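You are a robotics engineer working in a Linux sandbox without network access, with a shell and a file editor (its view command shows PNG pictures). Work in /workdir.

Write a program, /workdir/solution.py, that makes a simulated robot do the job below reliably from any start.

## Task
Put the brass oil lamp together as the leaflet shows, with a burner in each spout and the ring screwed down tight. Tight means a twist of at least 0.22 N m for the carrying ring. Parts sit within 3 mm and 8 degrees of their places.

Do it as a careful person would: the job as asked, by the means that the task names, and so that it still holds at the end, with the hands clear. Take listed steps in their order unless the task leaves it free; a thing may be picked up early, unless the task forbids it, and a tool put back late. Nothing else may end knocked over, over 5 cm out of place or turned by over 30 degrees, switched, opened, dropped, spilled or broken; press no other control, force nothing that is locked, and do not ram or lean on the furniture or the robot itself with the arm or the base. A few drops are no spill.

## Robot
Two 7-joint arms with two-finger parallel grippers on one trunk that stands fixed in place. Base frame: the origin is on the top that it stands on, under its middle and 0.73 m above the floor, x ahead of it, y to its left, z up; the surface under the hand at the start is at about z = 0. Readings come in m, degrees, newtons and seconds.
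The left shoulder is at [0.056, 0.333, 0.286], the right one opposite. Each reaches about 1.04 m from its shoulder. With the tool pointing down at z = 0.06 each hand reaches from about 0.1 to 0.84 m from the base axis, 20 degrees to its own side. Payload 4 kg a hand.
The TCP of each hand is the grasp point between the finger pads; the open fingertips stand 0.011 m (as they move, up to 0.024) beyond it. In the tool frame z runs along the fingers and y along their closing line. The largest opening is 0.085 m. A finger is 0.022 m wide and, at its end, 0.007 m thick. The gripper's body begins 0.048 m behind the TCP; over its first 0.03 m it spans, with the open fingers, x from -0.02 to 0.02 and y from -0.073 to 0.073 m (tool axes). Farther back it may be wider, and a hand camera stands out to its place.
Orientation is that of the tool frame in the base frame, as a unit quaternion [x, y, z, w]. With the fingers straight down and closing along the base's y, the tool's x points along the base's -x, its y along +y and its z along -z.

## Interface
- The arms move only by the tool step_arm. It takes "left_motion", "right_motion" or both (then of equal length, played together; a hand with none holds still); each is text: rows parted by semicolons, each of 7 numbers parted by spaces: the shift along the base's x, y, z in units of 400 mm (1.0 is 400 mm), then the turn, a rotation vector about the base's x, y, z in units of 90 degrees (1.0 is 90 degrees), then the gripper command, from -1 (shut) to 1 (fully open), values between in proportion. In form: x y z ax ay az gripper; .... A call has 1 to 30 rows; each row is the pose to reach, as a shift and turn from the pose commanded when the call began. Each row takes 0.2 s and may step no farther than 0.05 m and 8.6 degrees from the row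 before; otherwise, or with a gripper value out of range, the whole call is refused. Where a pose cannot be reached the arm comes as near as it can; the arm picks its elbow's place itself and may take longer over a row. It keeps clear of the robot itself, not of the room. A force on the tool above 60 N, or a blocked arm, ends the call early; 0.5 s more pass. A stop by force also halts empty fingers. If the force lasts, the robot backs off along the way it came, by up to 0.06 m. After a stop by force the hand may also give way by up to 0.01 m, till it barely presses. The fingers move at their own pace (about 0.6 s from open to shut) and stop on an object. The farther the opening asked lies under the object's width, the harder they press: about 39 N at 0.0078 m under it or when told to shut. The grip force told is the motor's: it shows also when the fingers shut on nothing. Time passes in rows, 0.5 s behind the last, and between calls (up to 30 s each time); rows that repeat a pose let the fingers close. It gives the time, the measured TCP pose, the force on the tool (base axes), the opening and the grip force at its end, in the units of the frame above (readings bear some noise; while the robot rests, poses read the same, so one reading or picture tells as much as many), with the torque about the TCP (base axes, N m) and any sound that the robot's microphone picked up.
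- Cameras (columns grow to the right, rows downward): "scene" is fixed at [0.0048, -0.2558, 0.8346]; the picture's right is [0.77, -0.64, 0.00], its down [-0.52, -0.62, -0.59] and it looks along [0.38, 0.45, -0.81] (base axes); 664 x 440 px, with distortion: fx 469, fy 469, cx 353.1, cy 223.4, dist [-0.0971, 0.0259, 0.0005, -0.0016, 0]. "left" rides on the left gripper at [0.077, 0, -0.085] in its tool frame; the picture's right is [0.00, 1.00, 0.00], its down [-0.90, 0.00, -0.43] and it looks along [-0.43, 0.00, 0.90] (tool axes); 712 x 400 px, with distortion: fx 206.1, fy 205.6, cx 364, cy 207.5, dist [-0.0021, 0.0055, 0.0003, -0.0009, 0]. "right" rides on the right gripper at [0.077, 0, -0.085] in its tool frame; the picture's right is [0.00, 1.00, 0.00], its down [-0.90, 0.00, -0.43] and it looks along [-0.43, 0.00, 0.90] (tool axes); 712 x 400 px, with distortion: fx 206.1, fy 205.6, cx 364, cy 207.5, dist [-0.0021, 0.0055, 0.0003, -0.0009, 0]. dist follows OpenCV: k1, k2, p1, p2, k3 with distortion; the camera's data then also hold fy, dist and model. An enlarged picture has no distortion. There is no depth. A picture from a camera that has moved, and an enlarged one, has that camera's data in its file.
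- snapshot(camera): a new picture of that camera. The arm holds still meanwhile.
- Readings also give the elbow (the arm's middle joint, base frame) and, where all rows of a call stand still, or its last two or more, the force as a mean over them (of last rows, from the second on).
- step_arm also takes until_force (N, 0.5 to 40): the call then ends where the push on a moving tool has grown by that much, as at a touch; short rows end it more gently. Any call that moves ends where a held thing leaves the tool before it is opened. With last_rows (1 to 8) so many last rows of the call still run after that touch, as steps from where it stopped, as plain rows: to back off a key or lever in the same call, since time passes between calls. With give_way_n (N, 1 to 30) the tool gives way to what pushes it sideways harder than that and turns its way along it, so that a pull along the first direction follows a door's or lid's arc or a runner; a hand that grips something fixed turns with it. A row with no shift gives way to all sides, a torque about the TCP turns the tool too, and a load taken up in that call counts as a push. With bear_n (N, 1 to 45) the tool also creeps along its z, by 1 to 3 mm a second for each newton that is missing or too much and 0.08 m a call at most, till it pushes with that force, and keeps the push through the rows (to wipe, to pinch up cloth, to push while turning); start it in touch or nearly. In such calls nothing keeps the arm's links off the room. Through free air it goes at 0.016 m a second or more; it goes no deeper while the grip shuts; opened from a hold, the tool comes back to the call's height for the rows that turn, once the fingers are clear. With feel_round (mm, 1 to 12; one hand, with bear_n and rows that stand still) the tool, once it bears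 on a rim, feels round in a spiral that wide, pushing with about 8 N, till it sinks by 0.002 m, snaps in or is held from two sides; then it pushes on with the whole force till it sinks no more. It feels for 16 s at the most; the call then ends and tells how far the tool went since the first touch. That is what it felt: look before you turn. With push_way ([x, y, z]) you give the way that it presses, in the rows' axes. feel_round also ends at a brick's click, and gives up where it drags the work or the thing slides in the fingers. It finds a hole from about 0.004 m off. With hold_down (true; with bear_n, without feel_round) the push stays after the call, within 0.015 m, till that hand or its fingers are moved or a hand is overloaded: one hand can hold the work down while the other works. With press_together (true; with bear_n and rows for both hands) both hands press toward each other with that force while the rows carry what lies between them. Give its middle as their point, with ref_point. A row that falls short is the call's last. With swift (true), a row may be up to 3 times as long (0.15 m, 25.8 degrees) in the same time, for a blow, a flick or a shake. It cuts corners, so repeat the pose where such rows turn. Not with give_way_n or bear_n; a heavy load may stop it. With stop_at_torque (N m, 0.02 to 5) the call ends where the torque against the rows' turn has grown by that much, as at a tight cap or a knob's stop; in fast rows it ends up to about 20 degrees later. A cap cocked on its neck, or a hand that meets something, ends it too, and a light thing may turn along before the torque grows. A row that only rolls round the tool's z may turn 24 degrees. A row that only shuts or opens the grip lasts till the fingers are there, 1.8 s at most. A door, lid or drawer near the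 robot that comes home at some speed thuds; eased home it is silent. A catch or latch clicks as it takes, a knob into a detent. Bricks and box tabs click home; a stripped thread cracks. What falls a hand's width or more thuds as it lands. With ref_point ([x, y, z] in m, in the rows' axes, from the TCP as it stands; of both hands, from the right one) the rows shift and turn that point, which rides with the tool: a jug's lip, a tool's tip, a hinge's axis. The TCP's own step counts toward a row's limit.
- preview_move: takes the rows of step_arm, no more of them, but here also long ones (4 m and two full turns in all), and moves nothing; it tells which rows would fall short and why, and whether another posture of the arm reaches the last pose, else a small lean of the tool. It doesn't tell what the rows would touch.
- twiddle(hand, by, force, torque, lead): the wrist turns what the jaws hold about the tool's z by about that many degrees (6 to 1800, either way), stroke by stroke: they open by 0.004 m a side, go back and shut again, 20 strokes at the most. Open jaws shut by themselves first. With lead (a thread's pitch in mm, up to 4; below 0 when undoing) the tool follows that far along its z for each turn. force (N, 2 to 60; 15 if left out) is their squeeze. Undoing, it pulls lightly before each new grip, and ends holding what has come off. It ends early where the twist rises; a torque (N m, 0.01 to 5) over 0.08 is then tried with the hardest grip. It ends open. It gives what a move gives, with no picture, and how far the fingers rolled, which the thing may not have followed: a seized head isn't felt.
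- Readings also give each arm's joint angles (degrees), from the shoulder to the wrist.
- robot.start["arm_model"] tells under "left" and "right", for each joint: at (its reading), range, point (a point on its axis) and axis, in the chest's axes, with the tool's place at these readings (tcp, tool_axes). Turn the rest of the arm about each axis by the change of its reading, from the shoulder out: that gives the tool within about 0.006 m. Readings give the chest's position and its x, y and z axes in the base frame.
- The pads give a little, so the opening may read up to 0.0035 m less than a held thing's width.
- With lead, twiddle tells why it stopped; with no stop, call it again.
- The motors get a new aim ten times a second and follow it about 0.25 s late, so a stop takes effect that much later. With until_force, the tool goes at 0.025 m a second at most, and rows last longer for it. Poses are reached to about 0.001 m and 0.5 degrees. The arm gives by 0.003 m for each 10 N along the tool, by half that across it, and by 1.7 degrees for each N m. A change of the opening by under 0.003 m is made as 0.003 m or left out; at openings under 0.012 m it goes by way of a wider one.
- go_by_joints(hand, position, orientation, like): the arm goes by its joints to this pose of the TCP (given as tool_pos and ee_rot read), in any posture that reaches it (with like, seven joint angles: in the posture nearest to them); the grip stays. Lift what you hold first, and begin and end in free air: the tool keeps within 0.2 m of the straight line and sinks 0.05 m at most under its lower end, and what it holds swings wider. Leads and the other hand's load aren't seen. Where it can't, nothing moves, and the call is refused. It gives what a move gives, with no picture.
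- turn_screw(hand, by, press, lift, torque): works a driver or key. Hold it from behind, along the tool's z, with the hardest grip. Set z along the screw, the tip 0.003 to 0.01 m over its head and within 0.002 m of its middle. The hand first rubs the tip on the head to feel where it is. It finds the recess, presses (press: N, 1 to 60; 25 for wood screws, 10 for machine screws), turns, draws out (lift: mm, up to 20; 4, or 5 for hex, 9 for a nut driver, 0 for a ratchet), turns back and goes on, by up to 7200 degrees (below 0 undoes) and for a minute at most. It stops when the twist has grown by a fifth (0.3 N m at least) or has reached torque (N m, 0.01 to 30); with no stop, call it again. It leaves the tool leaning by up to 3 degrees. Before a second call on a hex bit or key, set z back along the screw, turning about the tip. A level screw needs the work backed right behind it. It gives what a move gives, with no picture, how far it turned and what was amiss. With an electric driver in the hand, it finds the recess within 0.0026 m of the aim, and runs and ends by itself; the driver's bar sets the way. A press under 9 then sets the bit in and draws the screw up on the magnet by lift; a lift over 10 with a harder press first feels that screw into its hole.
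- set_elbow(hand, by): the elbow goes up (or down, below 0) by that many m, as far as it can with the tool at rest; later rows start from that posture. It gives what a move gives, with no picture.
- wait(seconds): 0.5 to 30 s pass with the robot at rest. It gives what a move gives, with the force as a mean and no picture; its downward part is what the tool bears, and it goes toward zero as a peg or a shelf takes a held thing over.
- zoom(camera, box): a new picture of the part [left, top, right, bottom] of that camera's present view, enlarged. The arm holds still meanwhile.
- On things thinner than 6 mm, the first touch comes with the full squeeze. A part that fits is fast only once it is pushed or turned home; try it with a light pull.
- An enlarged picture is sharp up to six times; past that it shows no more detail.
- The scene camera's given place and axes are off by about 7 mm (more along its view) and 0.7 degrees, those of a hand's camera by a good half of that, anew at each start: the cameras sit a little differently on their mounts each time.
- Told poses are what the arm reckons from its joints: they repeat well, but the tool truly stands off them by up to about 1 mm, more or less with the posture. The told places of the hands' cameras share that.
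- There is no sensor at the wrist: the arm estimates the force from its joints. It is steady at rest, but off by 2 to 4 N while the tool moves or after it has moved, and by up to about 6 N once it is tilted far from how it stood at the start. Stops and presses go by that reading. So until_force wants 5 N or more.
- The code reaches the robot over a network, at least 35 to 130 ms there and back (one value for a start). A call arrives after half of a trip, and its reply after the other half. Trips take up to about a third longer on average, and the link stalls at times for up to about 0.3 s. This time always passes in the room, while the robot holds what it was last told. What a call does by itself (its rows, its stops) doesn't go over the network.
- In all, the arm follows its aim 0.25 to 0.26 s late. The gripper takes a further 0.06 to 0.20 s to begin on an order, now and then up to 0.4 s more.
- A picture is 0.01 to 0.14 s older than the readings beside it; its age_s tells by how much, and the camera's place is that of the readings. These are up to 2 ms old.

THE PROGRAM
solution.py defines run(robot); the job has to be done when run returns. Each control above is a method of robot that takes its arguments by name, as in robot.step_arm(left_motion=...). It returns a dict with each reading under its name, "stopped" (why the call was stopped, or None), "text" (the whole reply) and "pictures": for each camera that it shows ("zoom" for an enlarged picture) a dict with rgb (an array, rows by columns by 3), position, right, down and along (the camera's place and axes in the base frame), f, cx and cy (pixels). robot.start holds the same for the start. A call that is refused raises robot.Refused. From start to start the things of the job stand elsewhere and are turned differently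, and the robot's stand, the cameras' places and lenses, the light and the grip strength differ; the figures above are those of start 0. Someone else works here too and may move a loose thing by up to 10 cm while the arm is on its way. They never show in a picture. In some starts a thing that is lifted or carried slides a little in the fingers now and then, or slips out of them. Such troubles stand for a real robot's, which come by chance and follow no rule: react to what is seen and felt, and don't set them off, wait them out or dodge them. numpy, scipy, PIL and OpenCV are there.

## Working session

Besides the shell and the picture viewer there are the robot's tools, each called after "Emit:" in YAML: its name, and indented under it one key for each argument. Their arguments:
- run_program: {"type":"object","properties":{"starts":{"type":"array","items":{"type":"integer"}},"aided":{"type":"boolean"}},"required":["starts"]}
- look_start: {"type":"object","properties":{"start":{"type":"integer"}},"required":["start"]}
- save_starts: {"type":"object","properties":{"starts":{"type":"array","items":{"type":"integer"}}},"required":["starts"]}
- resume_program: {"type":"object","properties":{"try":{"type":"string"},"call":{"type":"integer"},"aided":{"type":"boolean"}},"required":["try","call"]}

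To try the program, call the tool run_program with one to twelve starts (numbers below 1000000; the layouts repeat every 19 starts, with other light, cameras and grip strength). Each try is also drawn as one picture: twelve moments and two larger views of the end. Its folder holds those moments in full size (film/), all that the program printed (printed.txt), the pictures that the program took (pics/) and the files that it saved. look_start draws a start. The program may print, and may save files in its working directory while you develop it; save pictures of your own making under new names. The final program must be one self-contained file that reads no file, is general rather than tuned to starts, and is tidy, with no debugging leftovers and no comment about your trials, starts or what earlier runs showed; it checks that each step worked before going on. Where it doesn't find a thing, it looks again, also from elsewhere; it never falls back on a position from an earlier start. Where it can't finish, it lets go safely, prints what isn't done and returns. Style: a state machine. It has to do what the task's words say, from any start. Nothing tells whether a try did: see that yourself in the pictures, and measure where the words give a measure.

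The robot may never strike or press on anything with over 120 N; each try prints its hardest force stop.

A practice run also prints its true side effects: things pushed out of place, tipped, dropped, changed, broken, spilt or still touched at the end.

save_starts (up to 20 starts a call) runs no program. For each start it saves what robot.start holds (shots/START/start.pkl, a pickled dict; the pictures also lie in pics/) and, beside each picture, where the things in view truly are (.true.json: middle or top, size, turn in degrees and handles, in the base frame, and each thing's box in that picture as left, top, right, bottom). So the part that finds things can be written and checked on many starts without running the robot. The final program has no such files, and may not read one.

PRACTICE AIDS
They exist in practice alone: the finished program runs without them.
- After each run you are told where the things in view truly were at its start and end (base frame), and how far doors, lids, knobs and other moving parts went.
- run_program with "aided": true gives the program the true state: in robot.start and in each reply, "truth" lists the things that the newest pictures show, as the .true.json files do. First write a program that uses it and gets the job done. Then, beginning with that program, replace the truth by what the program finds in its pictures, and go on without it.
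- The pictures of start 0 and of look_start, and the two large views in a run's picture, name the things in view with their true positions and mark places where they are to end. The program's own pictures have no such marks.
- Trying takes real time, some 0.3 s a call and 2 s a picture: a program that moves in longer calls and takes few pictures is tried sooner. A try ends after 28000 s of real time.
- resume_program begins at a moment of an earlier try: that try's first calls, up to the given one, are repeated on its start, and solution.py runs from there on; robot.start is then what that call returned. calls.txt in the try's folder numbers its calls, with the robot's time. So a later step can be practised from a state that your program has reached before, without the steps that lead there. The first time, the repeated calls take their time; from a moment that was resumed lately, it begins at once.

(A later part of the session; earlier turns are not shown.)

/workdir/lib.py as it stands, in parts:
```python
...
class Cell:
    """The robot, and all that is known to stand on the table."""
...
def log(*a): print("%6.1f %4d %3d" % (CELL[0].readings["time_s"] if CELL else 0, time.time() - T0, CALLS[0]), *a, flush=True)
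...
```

View /tmp/a.png

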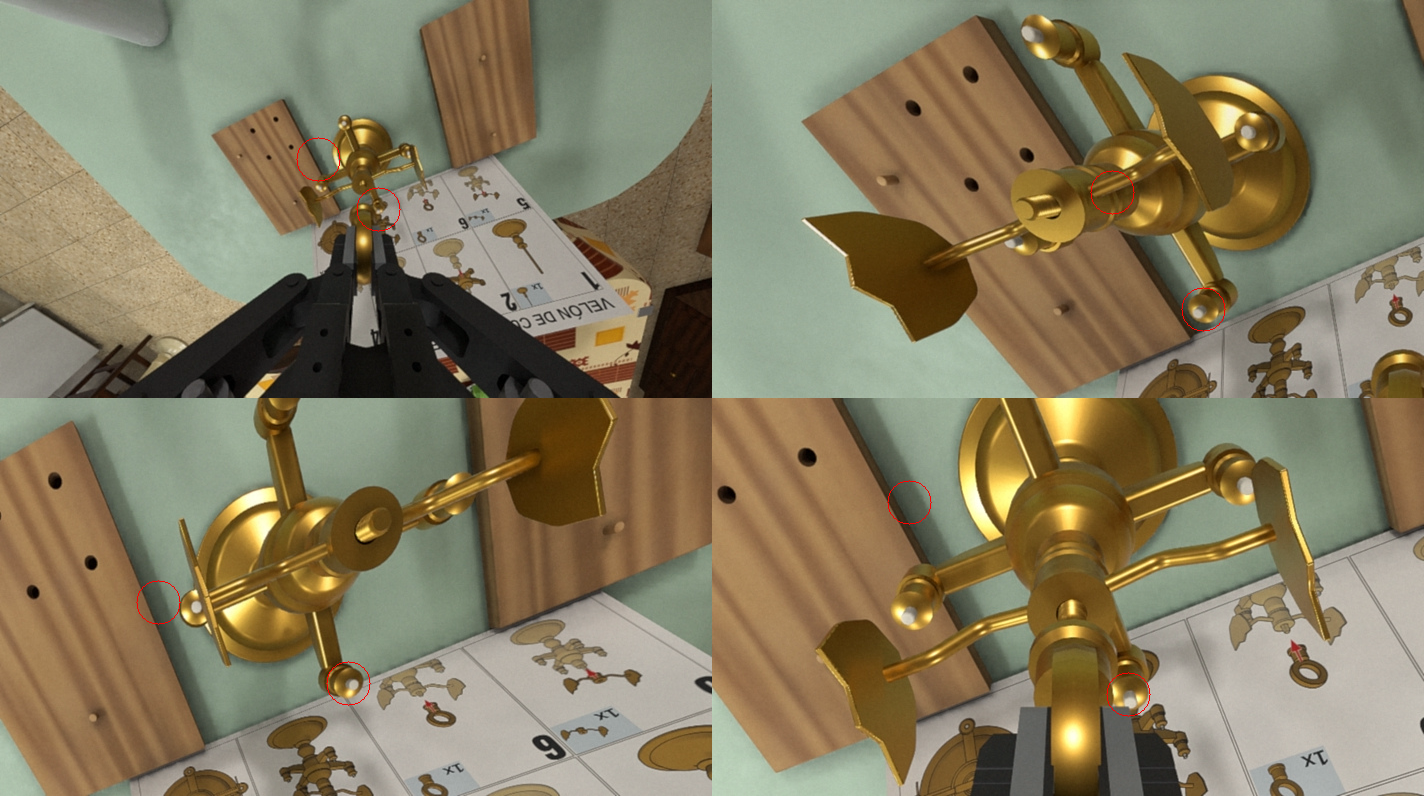

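```bash
cd /workdir && cat src/main_jolt.py; sed -n 466,480p runs/043_start67/calls.txt; grep -n "stopped\|regrip\|before" runs/043_start64/log.txt | tail -32 | cut -c1-220 | head -14; for s in 63 64 65 66 67 68 69 70; do grep -c "stopped:.*torque\|stopped:.*twist" runs/043_start$s/log.txt; done
```

```text
WATCH = {}
def watch(cell):
    plain = cell.call
    def call(name, **a):
        r = plain(name, **a)
        if TAG[0] in ("SCREW", "TIGHTEN", "UNDO", "TAKE_RING") and name == "step_arm":
            t = [b for b in r.get("truth") or [] if "wick" in b["name"]]
            now = [(b["yaw"], b["tilt"]) for b in t]
            text = r["text"]
            sound = [s for s in text.replace("\n", ". ").split(". ") if "ound" in s and "round" not in s][:2]
            old = WATCH.get("now", now)
            d = [round((y[0] - x[0] + 180) % 360 - 180, 1) for x, y in zip(old, now)]
            import inspect as I
            who = "/".join(f.function for f in I.stack()[2:5])
            jolt = len(d) and (np.ptp(d) > 1.5 or any(abs(x[1] - y[1]) > 2 for x, y in zip(old, now)))
            log("      JOLT" if jolt else "      w", who, d, [round(x[1]) for x in now], cell.active.reading("contact_force"), cell.active.reading("ft_torque"), cell.active.tool[:3, 3] * 1e3, sound)
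            WATCH["now"] = now
            if "text" not in WATCH: WATCH["text"] = 1; log(text[:1500])
        return r
    Cell.call = lambda self, name, **a: call(name, **a)

@developed
def run(job, state):
    watch(job.cell)
    job.run(state)
    for k in range(12 if job.tight else 0):
        try:
            TAG[0] = "TAKE_RING"; log("== cycle", k); WATCH.pop("now", None)
            job.take_ring(); arm = job.arm; TAG[0] = "UNDO"
            if arm.wrist < -20:
                arm.set_opening(RING_OPENING); arm.follow([arm.tool @ turn("z", a) for a in np.linspace(20, 180, 9)])
                grip = min(job.ring_grips(), key=lambda grip: apart(grip, arm.tool)[1]); arm.move(grip); job.grip_ring()
            (ring,) = job.cell.on_lamp(RING); axis, start = pose(ring.pose[:3, 3]), arm.tool
            arm.follow([arm.tool] * 8, bear_n=20)
            arm.follow([*axis @ turns("z", np.linspace(3, 110, 24)) @ inverse(axis) @ start], bear_n=20)
            ring.pose = ring.pose @ turn("z", yaw_of(arm.tool) - yaw_of(start))
            job.ring_turned, state = 1000, State.SCREW
            for _ in range(8):
                TAG[0] = state.name; log("==", state.name)
                state = getattr(job, state.name.lower())()
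                if state is State.CHECK: break
        except Trouble as e:
            log("cycle trouble", e); job.draw_back()
    job.cell.park_both()
466 914.9 s zoom
467 918.4 s step_arm
468 918.5 s zoom
469 921.1 s step_arm
470 921.2 s zoom
471 921.7 s zoom
472 924.1 s step_arm
473 926.5 s step_arm
474 927.9 s step_arm
475 929.3 s step_arm
476 930.8 s step_arm
477 932.2 s step_arm
478 936.8 s step_arm
479 940.4 s step_arm
480 942.2 s step_arm
170: 414.6  419 210    stopped: touch [ 326.05 -106.25  158.02] [-0.3  0.3  1.6] 0.0152
206: 485.1  473 252    stopped: touch [ 306.05 -207.05  163.12] [0.1 0.2 3.5] 0.0152
246: 563.5  541 292    stopped: touch [ 370.73 -153.85  179.75] [ 2.  -0.9  0. ] 0.0223
283: 640.1  610 331    stopped: touch [ 361.05 -168.85  251.02] [ 0.2  0.7 -0.8] 0.0248
287: 646.7  623 337    stopped: touch [ 360.95 -169.05  241.72] [-0.6  0.6 -0.9] 0.0248
289: 648.6  627 338    stopped: touch [ 360.85 -169.15  237.42] [-0.6 -0.1  0.7] 0.0248
296: 661.8  643 349    stopped: touch [ 360.35 -168.15  215.92] [-0.3  0.4  1.3] 0.0248
346: 739.5  716 383    stopped: touch [ 315.05 -589.75   28.22] [0.2 0.1 0.1] 0.044
368: 777.3  744 404    stopped: touch [ 355.35 -569.85   40.52] [0.3 1.3 1.2] 0.044
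392: 825.5  789 431    stopped: touch [ 362.85 -162.15  281.42] [0.5 0.9 1.4] 0.0077
395: 834.5  799 436    stopped: touch [ 359.55 -168.95  273.92] [ 0.8  1.1 -2.3] 0.0077
400: 841.7  809 440    before [0.3 0.6 0.1]
401: 843.1  811 441    regrip [ 0.8  1.1 -0.3]
402: 846.0  818 442    stopped: stopped in row 7 (right hand): the torque grew by the amount asked; the commanded pose is now the measured one [ 359.25 -169.65  280.12] [ 0.9 -1.1  0.6] 0.0081
2
1
0
0
0
1
0
2
```

```bash
cd /workdir && cat src/m6_cell.py src/m2_models.py
```

```text
# ---------------------------------------------------------------- the work place

LEAFLET_ORDER = [FONT, BURNER, BURNER, BURNER, BURNER, DOME, SHADE, RING]
SEARCH_ORDER = [FONT, SHADE, DOME, RING, FONT, SHADE, BURNER]
STATIONS = np.array([(0.33, 0.33), (0.39, 0.11)])
TABLE_HALF = 0.59
ALOFT = 0.08
SIGHTING = leeway((3, 3, 1.5), (0.5, 0.5, 5))
SEAT_SLACK = leeway((1, 1, 1), (0.3, 0.3, 8))
LEANING = turns("z", range(0, 360, 45)) @ pose((-2 * MM, 0, 4.4 * MM)) @ turn("y", 22)


class Cell:
    """The robot, and all that is known to stand on the table."""

    def __init__(self, robot):
        self.robot, self.readings = robot, dict(robot.start)
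        self.arms = {hand: Arm(self, hand) for hand in HANDS}
        self.active = None
        self.rng = np.random.default_rng(0)
        self.surveys = 0
        self.furniture, self.blank = [], np.zeros((80, 420), bool)
        self.foot = None
        self.mounted = []
        self.loose = []
        self.doubted = []

    def call(self, name, **arguments):
        self.readings.update(getattr(self.robot, name)(**arguments))
        return self.readings

    def lamp(self):
        return [self.foot, *self.mounted] if self.foot else []

    def on_lamp(self, model):
        return [body for body in self.mounted if body.model is model]

    def unmounted(self):
        return [model for k, model in enumerate(LEAFLET_ORDER) if LEAFLET_ORDER[:k].count(model) >= len(self.on_lamp(model))]

    def in_line(self, shade, degrees):
        return abs((yaw_of(shade.pose) - yaw_of(self.mounted[0].pose) + 45) % 90 - 45) < degrees

    def height_over_seat(self, part):
        return (part.pose - self.foot.pose)[2, 3] - STACK[part.model][0]

    def things(self, *without):
        return [body for body in (*self.furniture, *self.lamp(), *self.loose) if body not in without]

    def obstacles(self, *without):
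        return [MAST, *PEDESTALS, *([] if self.furniture else [ANYTHING]), *self.things(*without)]

    def round_the_lamp(self):
        """The room where the lamp might stand if someone has pushed it."""
        top = 0.276 if self.on_lamp(RING) else 0.236 if self.on_lamp(SHADE) else 0.226
        return [Body(ROOM, pose((*self.foot.pose[:2, 3], top)))] if self.foot else []

    def seats(self, model, *without):
        """The free places on the lamp for such a part."""
        height, entry = STACK[model]
        if model is BURNER:
            spouts = [self.mounted[0].pose @ quarter @ pose((SPOUT_REACH, 0, height)) for quarter in QUARTERS]
            burners = [body for body in self.things(*without) if body.model is BURNER]
            return [Seat(spout, entry, hover=0.012 if self.on_lamp(SHADE) else Seat.hover) for spout in spouts
                    if all(apart(spout, burner.pose)[0] > 0.02 for burner in burners)]
        axes = self.mounted[0].pose[:3, :3] if model is SHADE else None
        return [Seat(pose(self.foot.pose[:3, 3] + UP * height, axes), entry, 4 if model is SHADE else 0)]

    def free_spots(self, part):
        """Places on the bare table, well in from its ends and with room around them; the handiest first."""
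        across = self.furniture[0].pose[1, 3] + np.linspace(-1, 1, 47) * (TABLE_HALF - 0.13)
        spots = np.array([(x, y, 0.01) for x in np.arange(0.16, 0.5, 0.02) for y in across if abs(y) < 0.57])
        room, headroom = (np.min([body.distance(spots + UP * height) for body in self.obstacles(part)], axis=0) - part.model.radius
                          for height in (0, 0.13))
        reach = np.min([np.abs(np.linalg.norm((spots - shoulder)[:, :2], axis=1) - 0.37) for shoulder in SHOULDERS.values()], axis=0)
        scores = np.minimum(room, 0.06) + 0.3 * np.minimum(headroom, 0.12) - 0.3 * reach - 0.03 * np.linalg.norm(spots - part.middle, axis=1)
        order = varied_best(scores, (spots / 0.15).round(), 0.03)
        return [spots[k] * (1, 1, 0) for k in order if room[k] > 0.015][:4]

    def table_seats(self, part, tilt):
        """Free places on the table for the part, with its axis tilted by so many degrees."""
        resting = Body(part.model, turn("y", tilt) @ turn("z", np.degrees(np.arctan2(part.pose[2, 1], -part.pose[2, 0]))))
        under = np.r_[resting.middle[:2], resting.lowest]
        return [Seat(shifted(resting.pose, spot - under)) for spot in self.free_spots(part)]

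    # ---- sharing the table between the arms

    def park(self, arm):
        arm.travel(shifted(pointing(180 + 45 * arm.side), (0.3, 0.62 * arm.side, 0.38)))

    def park_both(self):
        for arm in self.arms.values():
            arm.rise(0.38)
        for arm in sorted(self.arms.values(), key=lambda arm: -abs(arm.tool[1, 3])):
            self.park(arm)
        self.active = None

    def use(self, hand):
        """One arm works at a time; the other waits beside the table."""
        arm = self.arms[hand]
        if self.active not in (None, arm):
            self.park(self.active)
        self.active = arm
        return arm

    def use_for(self, body):
        """The arm on the body's side; in the middle, the one that is at work."""
        side = body.middle[1] + (0.07 * self.active.side if self.active else 0)
        return self.use("left" if side > 0 else "right")

    # ---- keeping track of things

    def check_surroundings(self, arm, goal):
        """Before a hand goes down: the lamp must still be in place, and so must the parts that an empty hand will be among."""
        low = arm.held is None and clearance(goal[None], arm.balls(), [], 1)[0] < 0.1
        near = [body for body in self.loose if low and np.linalg.norm((body.middle - goal[:3, 3])[:2]) < 0.2]
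        glance = arm.glance()
        for body in self.lamp()[:2] + near:
            others = self.obstacles(body)
            if body not in self.doubted and brass_share([glance], body, others) < 0.55:
                share = brass_share([arm.look(body.middle, body.model.radius + 0.03)], body, others, 4 * MM)
                log("   doubt", body.model.name, "%.2f" % share)
                if share < 0.45:
                    self.doubted.append(body)
                    raise Trouble(f"the {body.model.name} has been moved")

    def refit(self, body, views, slack, frame=None):
        """How the body has to be moved to match the views, of which the last is new."""
        others = self.things(body)
        views = [view for view in views if visible_edges(view, body, others)[3].sum() > 30] or views
        seen, agrees = fit_pose(views[-1:], body, 3 * MM, np.minimum(slack, leeway(2, 3)), others, frame)
        if agrees < LOST:
            log("   lost", body.model.name, agrees)
            raise Trouble(f"the {body.model.name} is not where it was")
        new, both = fit_pose(views, seen, 2 * MM, slack, others, frame)
        log("   refit", body.model.name, "%.2f %.2f" % (agrees, both), (new.middle - body.middle) * 1e3, "%.1f deg" % apart(new.pose, body.pose)[1])
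        return new.pose @ inverse(body.pose)

    def follow_part(self, part, views):
        change = self.refit(part, views, LOOSE)
        if not part.model.folds:
            axes = least_turn(part.pose[:3, 2], change[:3, :3] @ part.pose[:3, 2])
            change = pose(carry(change, part.middle), axes) @ pose(-part.middle)
        part.pose = change @ part.pose

    def follow_lamp(self, body, views, spot, slack=SIGHTING):
        """Shifts and turns the lamp so that this body of it matches the views best at the spot; gives that change."""
        change = self.refit(body, views, slack, pose(spot))
        change = pose(carry(change, spot)) @ turn("z", yaw_of(change) * bool(body.model.folds)) @ pose(-spot)
        log("      lamp", (carry(change, spot) - spot) * 1e3, "%.1f deg" % yaw_of(change))
        for moved in self.lamp():
            moved.pose = change @ moved.pose
        return change

    def close_views(self, arm, body, count, earlier=()):
        views = list(earlier)
        for _ in range(count):
            views.append(arm.look_anew(body, views))
        return views

    def inspect(self, part):
        """Measures a loose part closely from several sides, and gives the views."""
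        arm, views = self.use_for(part), []
        others = self.things(part)
        for count, enough in ((2, SURE), (1, FAIR)):
            views = self.close_views(arm, part, count, views)
            fits = [fit_pose(views, part, 4 * MM, others=others)]
            if fits[0][1] < SURE:
                brass = [body for body in others if body.model.stuff == "brass"]
                fits.append(best_match(part.model, Evidence(views, "brass", brass), others, self.rng, around(part, 0.05)))
            body, agrees = max(fits, key=lambda fit: fit[1])
            log("inspect", part.model.name, [round(f[1], 2) for f in fits], body and (body.middle * 1e3), body and round(tilt_of(body.pose), 1))
            if agrees > 0.45:
                part.pose = body.pose
            if agrees > enough:
                return views
        self.loose.remove(part)
        raise Trouble(f"the {part.model.name} is not where it was")

    def calibrate(self, arm):
        """Looks at the foot from all round, which tells how the hand's camera sits."""
        views = self.close_views(arm, self.foot, 6)
        for view in views:
            view.doubt = 0.2 * MM
        foot, agrees = fit_pose(views, self.foot, 12 * MM, ON_TABLE, self.mounted, sway=leeway(6, 0.5))
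        log("calibrate", arm.hand, fmt(views[0].mount), foot.pose[:3, 3] * 1e3, agrees)
        if agrees < SURE:
            raise Trouble("the foot is not where it was")
        arm.mount, arm.calibrated, self.foot.pose = views[0].mount, True, foot.pose
        arm.learn_bias(views)
        log("bias", arm.bias * 1e3)

    def find_foot(self, views):
        foot, agrees = fit_pose(views, self.foot, 3 * MM, others=self.mounted) if self.foot else (None, 0)
        if agrees < FAIR:
            foot = find(FOOT, views, [], self.rng)
        elif misfit(foot, self.foot) < 2 * MM:
            return
        if foot is None:
            raise Trouble("the foot is not to be seen")
        for body in self.mounted:
            body.pose = shifted(body.pose, (foot.pose - self.foot.pose)[:3, 3])
        self.foot = foot

    def find_lamp(self, arm):
        """A short search for the lamp alone, by a hand that holds a part."""
        views, spot = [], self.foot.pose[:2, 3]
        for side in (arm.side, -arm.side):
            arm.travel(shifted(pointing(180), (*spot + (-0.03, 0.08 * side), HIGH - 0.03)))
            views.append(arm.panorama())
        self.find_foot(views)
        for font in self.on_lamp(FONT):
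            guesses = [Body(FONT, font.pose @ turn("z", spin)) for spin in sorted(range(-40, 41, 10), key=abs)]
            seen = best_fit(views, guesses, 4 * MM, SEAT_SLACK, [self.foot], enough=0.75)[0]
            change = font.pose @ turn("z", yaw_of(seen.pose) - yaw_of(font.pose)) @ inverse(font.pose)
            for body in self.mounted:
                body.pose = change @ body.pose

    def find_furniture(self, views):
        if self.furniture and all(fit_pose(views, body, 3 * MM, others=self.things(body))[1] > 0.5 for body in self.furniture):
            return
        found = []
        for model in (LEAFLET, BURNER_BOARD, PEGGED_BOARD):
            body = find(model, views, found + (self.lamp() if model is LEAFLET else []), self.rng)
            if body is None:
                raise Trouble(f"the {model.name} is not to be seen")
            found.append(Body(model, shifted(body.pose, -UP * body.pose[2, 3])))
        facing = [board.pose @ turn("z", 0 if board.pose[:3, 0] @ found[0].pose[:3, 0] > 0 else 180) for board in found[1:]]
        facing.sort(key=lambda frame: frame[:3, 3] @ found[0].pose[:3, 1])
        self.furniture = [found[0], Body(BURNER_BOARD, facing[0]), Body(PEGGED_BOARD, facing[1])]

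    def find_loose(self, views):
        """Keeps the loose parts that are still in place and searches for the rest."""
        fits = [fit_pose(views, body, 2 * MM, leeway(2, 3), self.things(body)) for body in self.loose]
        self.loose = [body for body, (_, agrees) in zip(self.loose, fits) if agrees > 0.7 or body.lowest > ALOFT]
        leaflet = self.furniture[0]
        mark_blank(views, leaflet, self.blank)
        table = np.array([(0, -TABLE_HALF), (leaflet.pose[0, 3] + 0.1, TABLE_HALF)]) + (0, leaflet.pose[1, 3])
        for model in SEARCH_ORDER:
            for _ in range(self.unmounted().count(model) - sum(body.model is model for body in self.loose)):
                body = find(model, views, [leaflet, *self.lamp(), *self.loose], self.rng, table)
                log("found", model.name, body and (body.middle * 1e3), body and round(tilt_of(body.pose)))
                self.loose += [body] if body else []

    def read_seat(self, views, model, seat, before):
        """Notes whether such a part is on the seat.  One that sits askew counts as loose."""
        others = self.lamp() + [body for body in before if body.model is not model and body.model in self.unmounted()]
        guesses = [body for body in before if body.model is model and model.folds]
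        guesses += [Body(model, shifted(seat.pose, UP * rise) @ turn("z", spin)) for rise in ((0, 4 * MM) if model is RING else [0])
                    for spin in (np.arange(0, 360 / model.folds, 12) if model.folds else [0])]
        body, agrees = best_fit(views, guesses, 4 * MM, SEAT_SLACK, others, enough=0.75)
        brass = brass_share(views, body, others)
        log("   on lamp?", model.name, "%.2f %.2f" % (agrees, brass), body.pose[:3, 3] * 1e3, "%.0f" % yaw_of(body.pose))
        if model is BURNER and agrees < SURE and not brass < 0.5:
            leaning, better = best_fit(views, [Body(model, seat.pose @ lean) for lean in LEANING], 2 * MM, leeway(1, 4), others)
            log("      leaning? %.2f" % better, (leaning.pose - seat.pose)[:3, 3] * 1e3, round(tilt_of(leaning.pose)))
            if better > max(agrees + 0.05, FAIR) and tilt_of(leaning.pose) > 10:
                self.loose.append(leaning)
                return
        if np.nanmean([agrees, brass]) > 0.65:
            self.mounted.append(body)

    def read_lamp(self, arm):
        """Sees which parts sit on the foot, in the leaflet's order."""
        before, views = self.mounted, self.close_views(arm, self.foot, 3)
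        self.follow_lamp(self.foot, views, self.foot.middle)
        self.mounted, self.loose = [], [body for body in self.loose if body.lowest < ALOFT]
        for model in dict.fromkeys(LEAFLET_ORDER):
            for seat in self.seats(model):
                self.read_seat(views, model, seat, before)
            if model is not BURNER and not self.on_lamp(model):
                break
        for shade in self.on_lamp(SHADE):
            if not self.on_lamp(RING) and not self.in_line(shade, 4):
                self.mounted.remove(shade)
                self.loose.append(shade)

    def survey(self, lamp_changed):
        """Looks over the whole table with both hands, each time from somewhat other places."""
        stations = STATIONS + self.rng.uniform(-1, 1, STATIONS.shape) * min(0.03 * self.surveys, 0.07)
        self.surveys += 1
        views = []
        for arm in sorted(self.arms.values(), key=lambda arm: arm is not self.active):
            self.use(arm.hand).rise()
            own = []
            for x, y in stations:
                arm.travel(shifted(pointing(180), (x, y * arm.side, HIGH)))
                own.append(arm.panorama())
            views += own
            self.find_foot(views)
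            if not arm.calibrated:
                self.calibrate(arm)
                for view in own:
                    view.remount(arm.mount)
        self.find_furniture(views)
        if lamp_changed:
            self.read_lamp(self.active)
        self.find_loose(views)


# ---------------------------------------------------------------- the things of the job (mm)

QUARTERS = [turn("z", 90 * k) for k in range(4)]
HALVES = QUARTERS[::2]

SHAPES = dict(
    foot=[(0, 0), (62, 0), (62, 5), (52, 6), (47, 16), (18, 31), (10, 41), (15, 44.5), (9, 50), (17, 68), (10, 88), (16, 93), (16, 100), (4, 100), (4, 207), (3.8, 207.3), (3.8, 220.5), (3.2, 222), (0, 222)],
    font=[(4.5, 0), (14.5, 0), (15, 3), (26, 12.7), (26, 31.4), (23.8, 37), (19, 40.5), (22, 43), (22, 46), (4.5, 46)],
    arm=[(24, 11), (47.5, 13.4), (59, 17.7), (59, 28), (24, 28)],
    spout=[(0, 15), (4.5, 15), (9.5, 20.5), (9.5, 34), (6, 34), (5, 32.5), (5, 22), (0, 22)],
    burner=[(0, 0), (2.7, 0), (4.5, 2.6), (4.5, 10), (8, 10), (8, 12.3), (7, 13), (7, 23.6), (8, 24.6), (8, 26.3), (2.8, 28), (0, 28)],
    dome=[(4.5, 0), (23, 0), (23, 1.5), (18.3, 9.6), (8, 15), (12, 20), (12, 33), (8, 37), (11, 40), (4.5, 40)],
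    hub=[(4.5, 0), (13, 0), (13, 2.5), (12, 3.5), (12, 19), (13, 20), (13, 24), (4.5, 24)],
    shield=[(0, 1), (16, 8.2), (24, 27), (24, 45), (10, 42), (0, 48), (-10, 42), (-24, 45), (-24, 27), (-16, 8.2)],
    socket=[(4.2, 0), (11, 0), (11, 4), (9, 6), (9, 19), (4.6, 23.4), (0, 24), (0, 16), (4.2, 16)],
    loop=[(13, -4), (21, -4), (22, 0), (21, 4), (13, 4), (12, 0)],
    branch=[(10, 12), (30, 7), (46.4, 17.6), (63.5, 17.6)],
    fontx=[(5, 66.5)], shadex=[(0.8, 63.6), (2.5, 0)], ringx=[(42, 0)],
)


def build(s):
    path = [(x, 0, z) for x, z in s["branch"]]
    return dict(
        foot=Model("foot", [Solid(s["foot"])], 0, stands=True),
        font=Model("font", [Solid(s["font"])] + [Solid(s["arm"], s["fontx"][0][0], q) for q in QUARTERS]
                   + [Solid(s["spout"], None, q @ pose((s["fontx"][0][1] * MM, 0, 0))) for q in QUARTERS], 4),
        burner=Model("burner", [Solid(s["burner"]), bar((0, 0, 27.5), (0, 0, 34), 2.7, seen=False)], 0, 0.5 * MM),
        dome=Model("dome", [Solid(s["dome"])], 0),
        shade=Model("shade holder", [Solid(s["hub"])]
                    + [Solid(s["shield"], s["shadex"][0][0], h @ pose((s["shadex"][0][1] * MM, 0, 0)) @ turn("z", 90)) for h in HALVES]
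                    + [bar(a, b, s["shadex"][1][0], h) for h in HALVES for a, b in zip(path, path[1:])], 2),
        ring=Model("ring", [Solid(s["socket"]), Solid(s["loop"], None, pose((0, 0, s["ringx"][0][0] * MM)) @ turn("x", 90))], 2))



M = build(SHAPES)
FOOT, FONT, BURNER, DOME, SHADE, RING = M.values()

# Each part's height on the foot (a burner's: on the font), and how far it slides on to get there, in m.
ROD_TOP, THREAD_LENGTH, SPOUT_REACH = 0.222, 0.015, 0.0665
STACK = {part: (height, ROD_TOP - height) for part, height in ((FONT, 0.1), (DOME, 0.146), (SHADE, 0.186), (RING, 0.21))}
STACK[BURNER] = (0.024, 0.01)


def board(name, pegs):
    return Model(name, [block((-125, 125), (-80, 80), (0, 16))]
                 + [bar((x, y, 15), (x, y, 26), 3.2, seen=False) for x, y in pegs], 2, 3 * MM, "wood", True)


BURNER_BOARD = board("burner board", [(60, 0), (-70, -50)])
PEGGED_BOARD = board("pegged board", [(85, 0), (-30, 0)])
LEAFLET = Model("leaflet", [Solid([(-96, 0), (-93, 0), (55, 263), (52, 265)], 210),
                            Solid([(-90, 0), (96, 0), (96, 4), (54, 255)], 208, seen=False)], 1, 4 * MM, "paper", True,
                beside=np.array([(-110, y, 0) for y in range(-210, 211, 35)]
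                                + [(-96 + 0.56 * z, y, z) for y in (-228, 228) for z in range(0, 160, 30)]) * MM)
LEAFLET_STRIP = np.array([(-96, -210, 0), (-96, 210, 0), (-57, 210, 70), (-57, -210, 70)]) * MM
MAST = Body(Model("mast", [bar((0, 0, 0), (0, 0, 100), 52), block((-40, 35), (-100, 100), (70, 130)),
                           bar((0, 0, 0), (0, 0, 900), 30)], gap=20 * MM), np.eye(4))
PEDESTALS = [Body(Model("arm", [bar((0, 0, 0), (0, 0, 220), 49), bar((0, 0, 180), (0, 0, 335), 75)], gap=20 * MM),
                  pose((0.06, y, 0))) for y in (-0.33, 0.33)]
LIMB = Model("limb", [bar((0, 0, -50), (0, 0, 400), 75)], gap=20 * MM)
ANYTHING = Body(Model("anything", [block((100, 800), (-600, 600), (0, 270))], gap=50 * MM), np.eye(4))
ROOM = Model("room", [bar((0, 0, -300), (0, 0, 0), 170)], gap=50 * MM)
```

```bash
cd /workdir && cp -r src src_043 && cat > src/main_watch.py <<'EOF'

WATCH = {}
class Enough(Exception): pass
def watch(job):
    cell = job.cell
    plain = cell.call
    def call(name, **a):
        r = plain(name, **a)
        if name == "step_arm":
            T = r.get("truth") or []
            t = [b for b in T if "wick" in b["name"]]
            now = [(b["yaw"], b["tilt"]) for b in t]
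            text = r["text"]
            sound = [s for s in text.replace("\n", ". ").split(". ") if "ound" in s and "round" not in s][:2]
            import inspect as I
            who = "/".join(f.function for f in I.stack()[3:5])
            rest = {b["name"].split()[-1]: (np.round(np.array(b["centre"]) * 1e3, 1).tolist(), round(b["yaw"], 1), round(b["tilt"], 1)) for b in T if b["name"] in ("lamp foot", "carrying ring", "shade holder")}
            log("      w", who, [(round(y), round(x)) for y, x in now], rest, sound)
            if job.ring_turned > 700: raise Enough
        return r
    Cell.call = lambda self, name, **a: call(name, **a)

@developed
def run(job, state):
    watch(job)
    with suppress(Enough):
        job.run(state)
EOF
cat lib.py src/main_watch.py > solution.py; echo "043_start67 474 INSERT" > resume.txt
```

```text
(no output)
```

Emit:
resume_program:
  try: "043_start67"
  call: 471
  aided: true

```text
start 67: the program ran to its end; ended at 1018 s after 35 calls; force stops 0; side effects: none; picture: runs/044_start67/film.png
truly, at the start (base frame, m): lamp foot middle [0.405, -0.082, 0.111], turned -88.0 degrees; lamp font middle [0.322, 0.132, 0.039], turned -32.0 degrees; wick burner middle [0.285, -0.208, 0.023], turned -90.0 degrees; wick burner middle [0.18, -0.307, 0.017], turned 128.0 degrees; wick burner middle [0.235, -0.185, 0.008], turned -89.0 degrees; wick burner middle [0.34, -0.26, 0.023], turned -90.0 degrees; font dome middle [0.521, 0.256, 0.028], turned -180.0 degrees; shade holder middle [0.445, -0.26, 0.04], turned -90.0 degrees; carrying ring middle [0.361, -0.349, 0.015], turned -106.0 degrees; burner board middle [0.385, -0.26, 0.013], turned -90.0 degrees; lamp leaflet middle [0.606, -0.05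, 0.133], turned -90.0 degrees; pegged board middle [0.385, 0.16, 0.013], turned -90.0 degrees
truly, at the end (base frame, m): lamp foot middle [0.405, -0.082, 0.111], turned -88.0 degrees; lamp font middle [0.404, -0.082, 0.123], turned -1.0 degrees; wick burner middle [0.403, -0.148, 0.141], turned -149.0 degrees; wick burner middle [0.338, -0.081, 0.141], turned 101.0 degrees; wick burner middle [0.47, -0.083, 0.141], turned 13.0 degrees; wick burner middle [0.406, -0.016, 0.141], turned -79.0 degrees; font dome middle [0.404, -0.082, 0.166], turned 112.0 degrees; shade holder middle [0.404, -0.082, 0.21], turned -92.0 degrees; carrying ring middle [0.405, -0.082, 0.244], turned -87.0 degrees; lamp leaflet middle [0.606, -0.05, 0.133], turned -90.0 degrees; burner board middle [0.385, -0.26, 0.013], turned -90.0 degrees; pegged board middle [0.385, 0.16, 0.013], turned -90.0 degrees
end t=1017 mounted=8 tight=False troubles=[]
```

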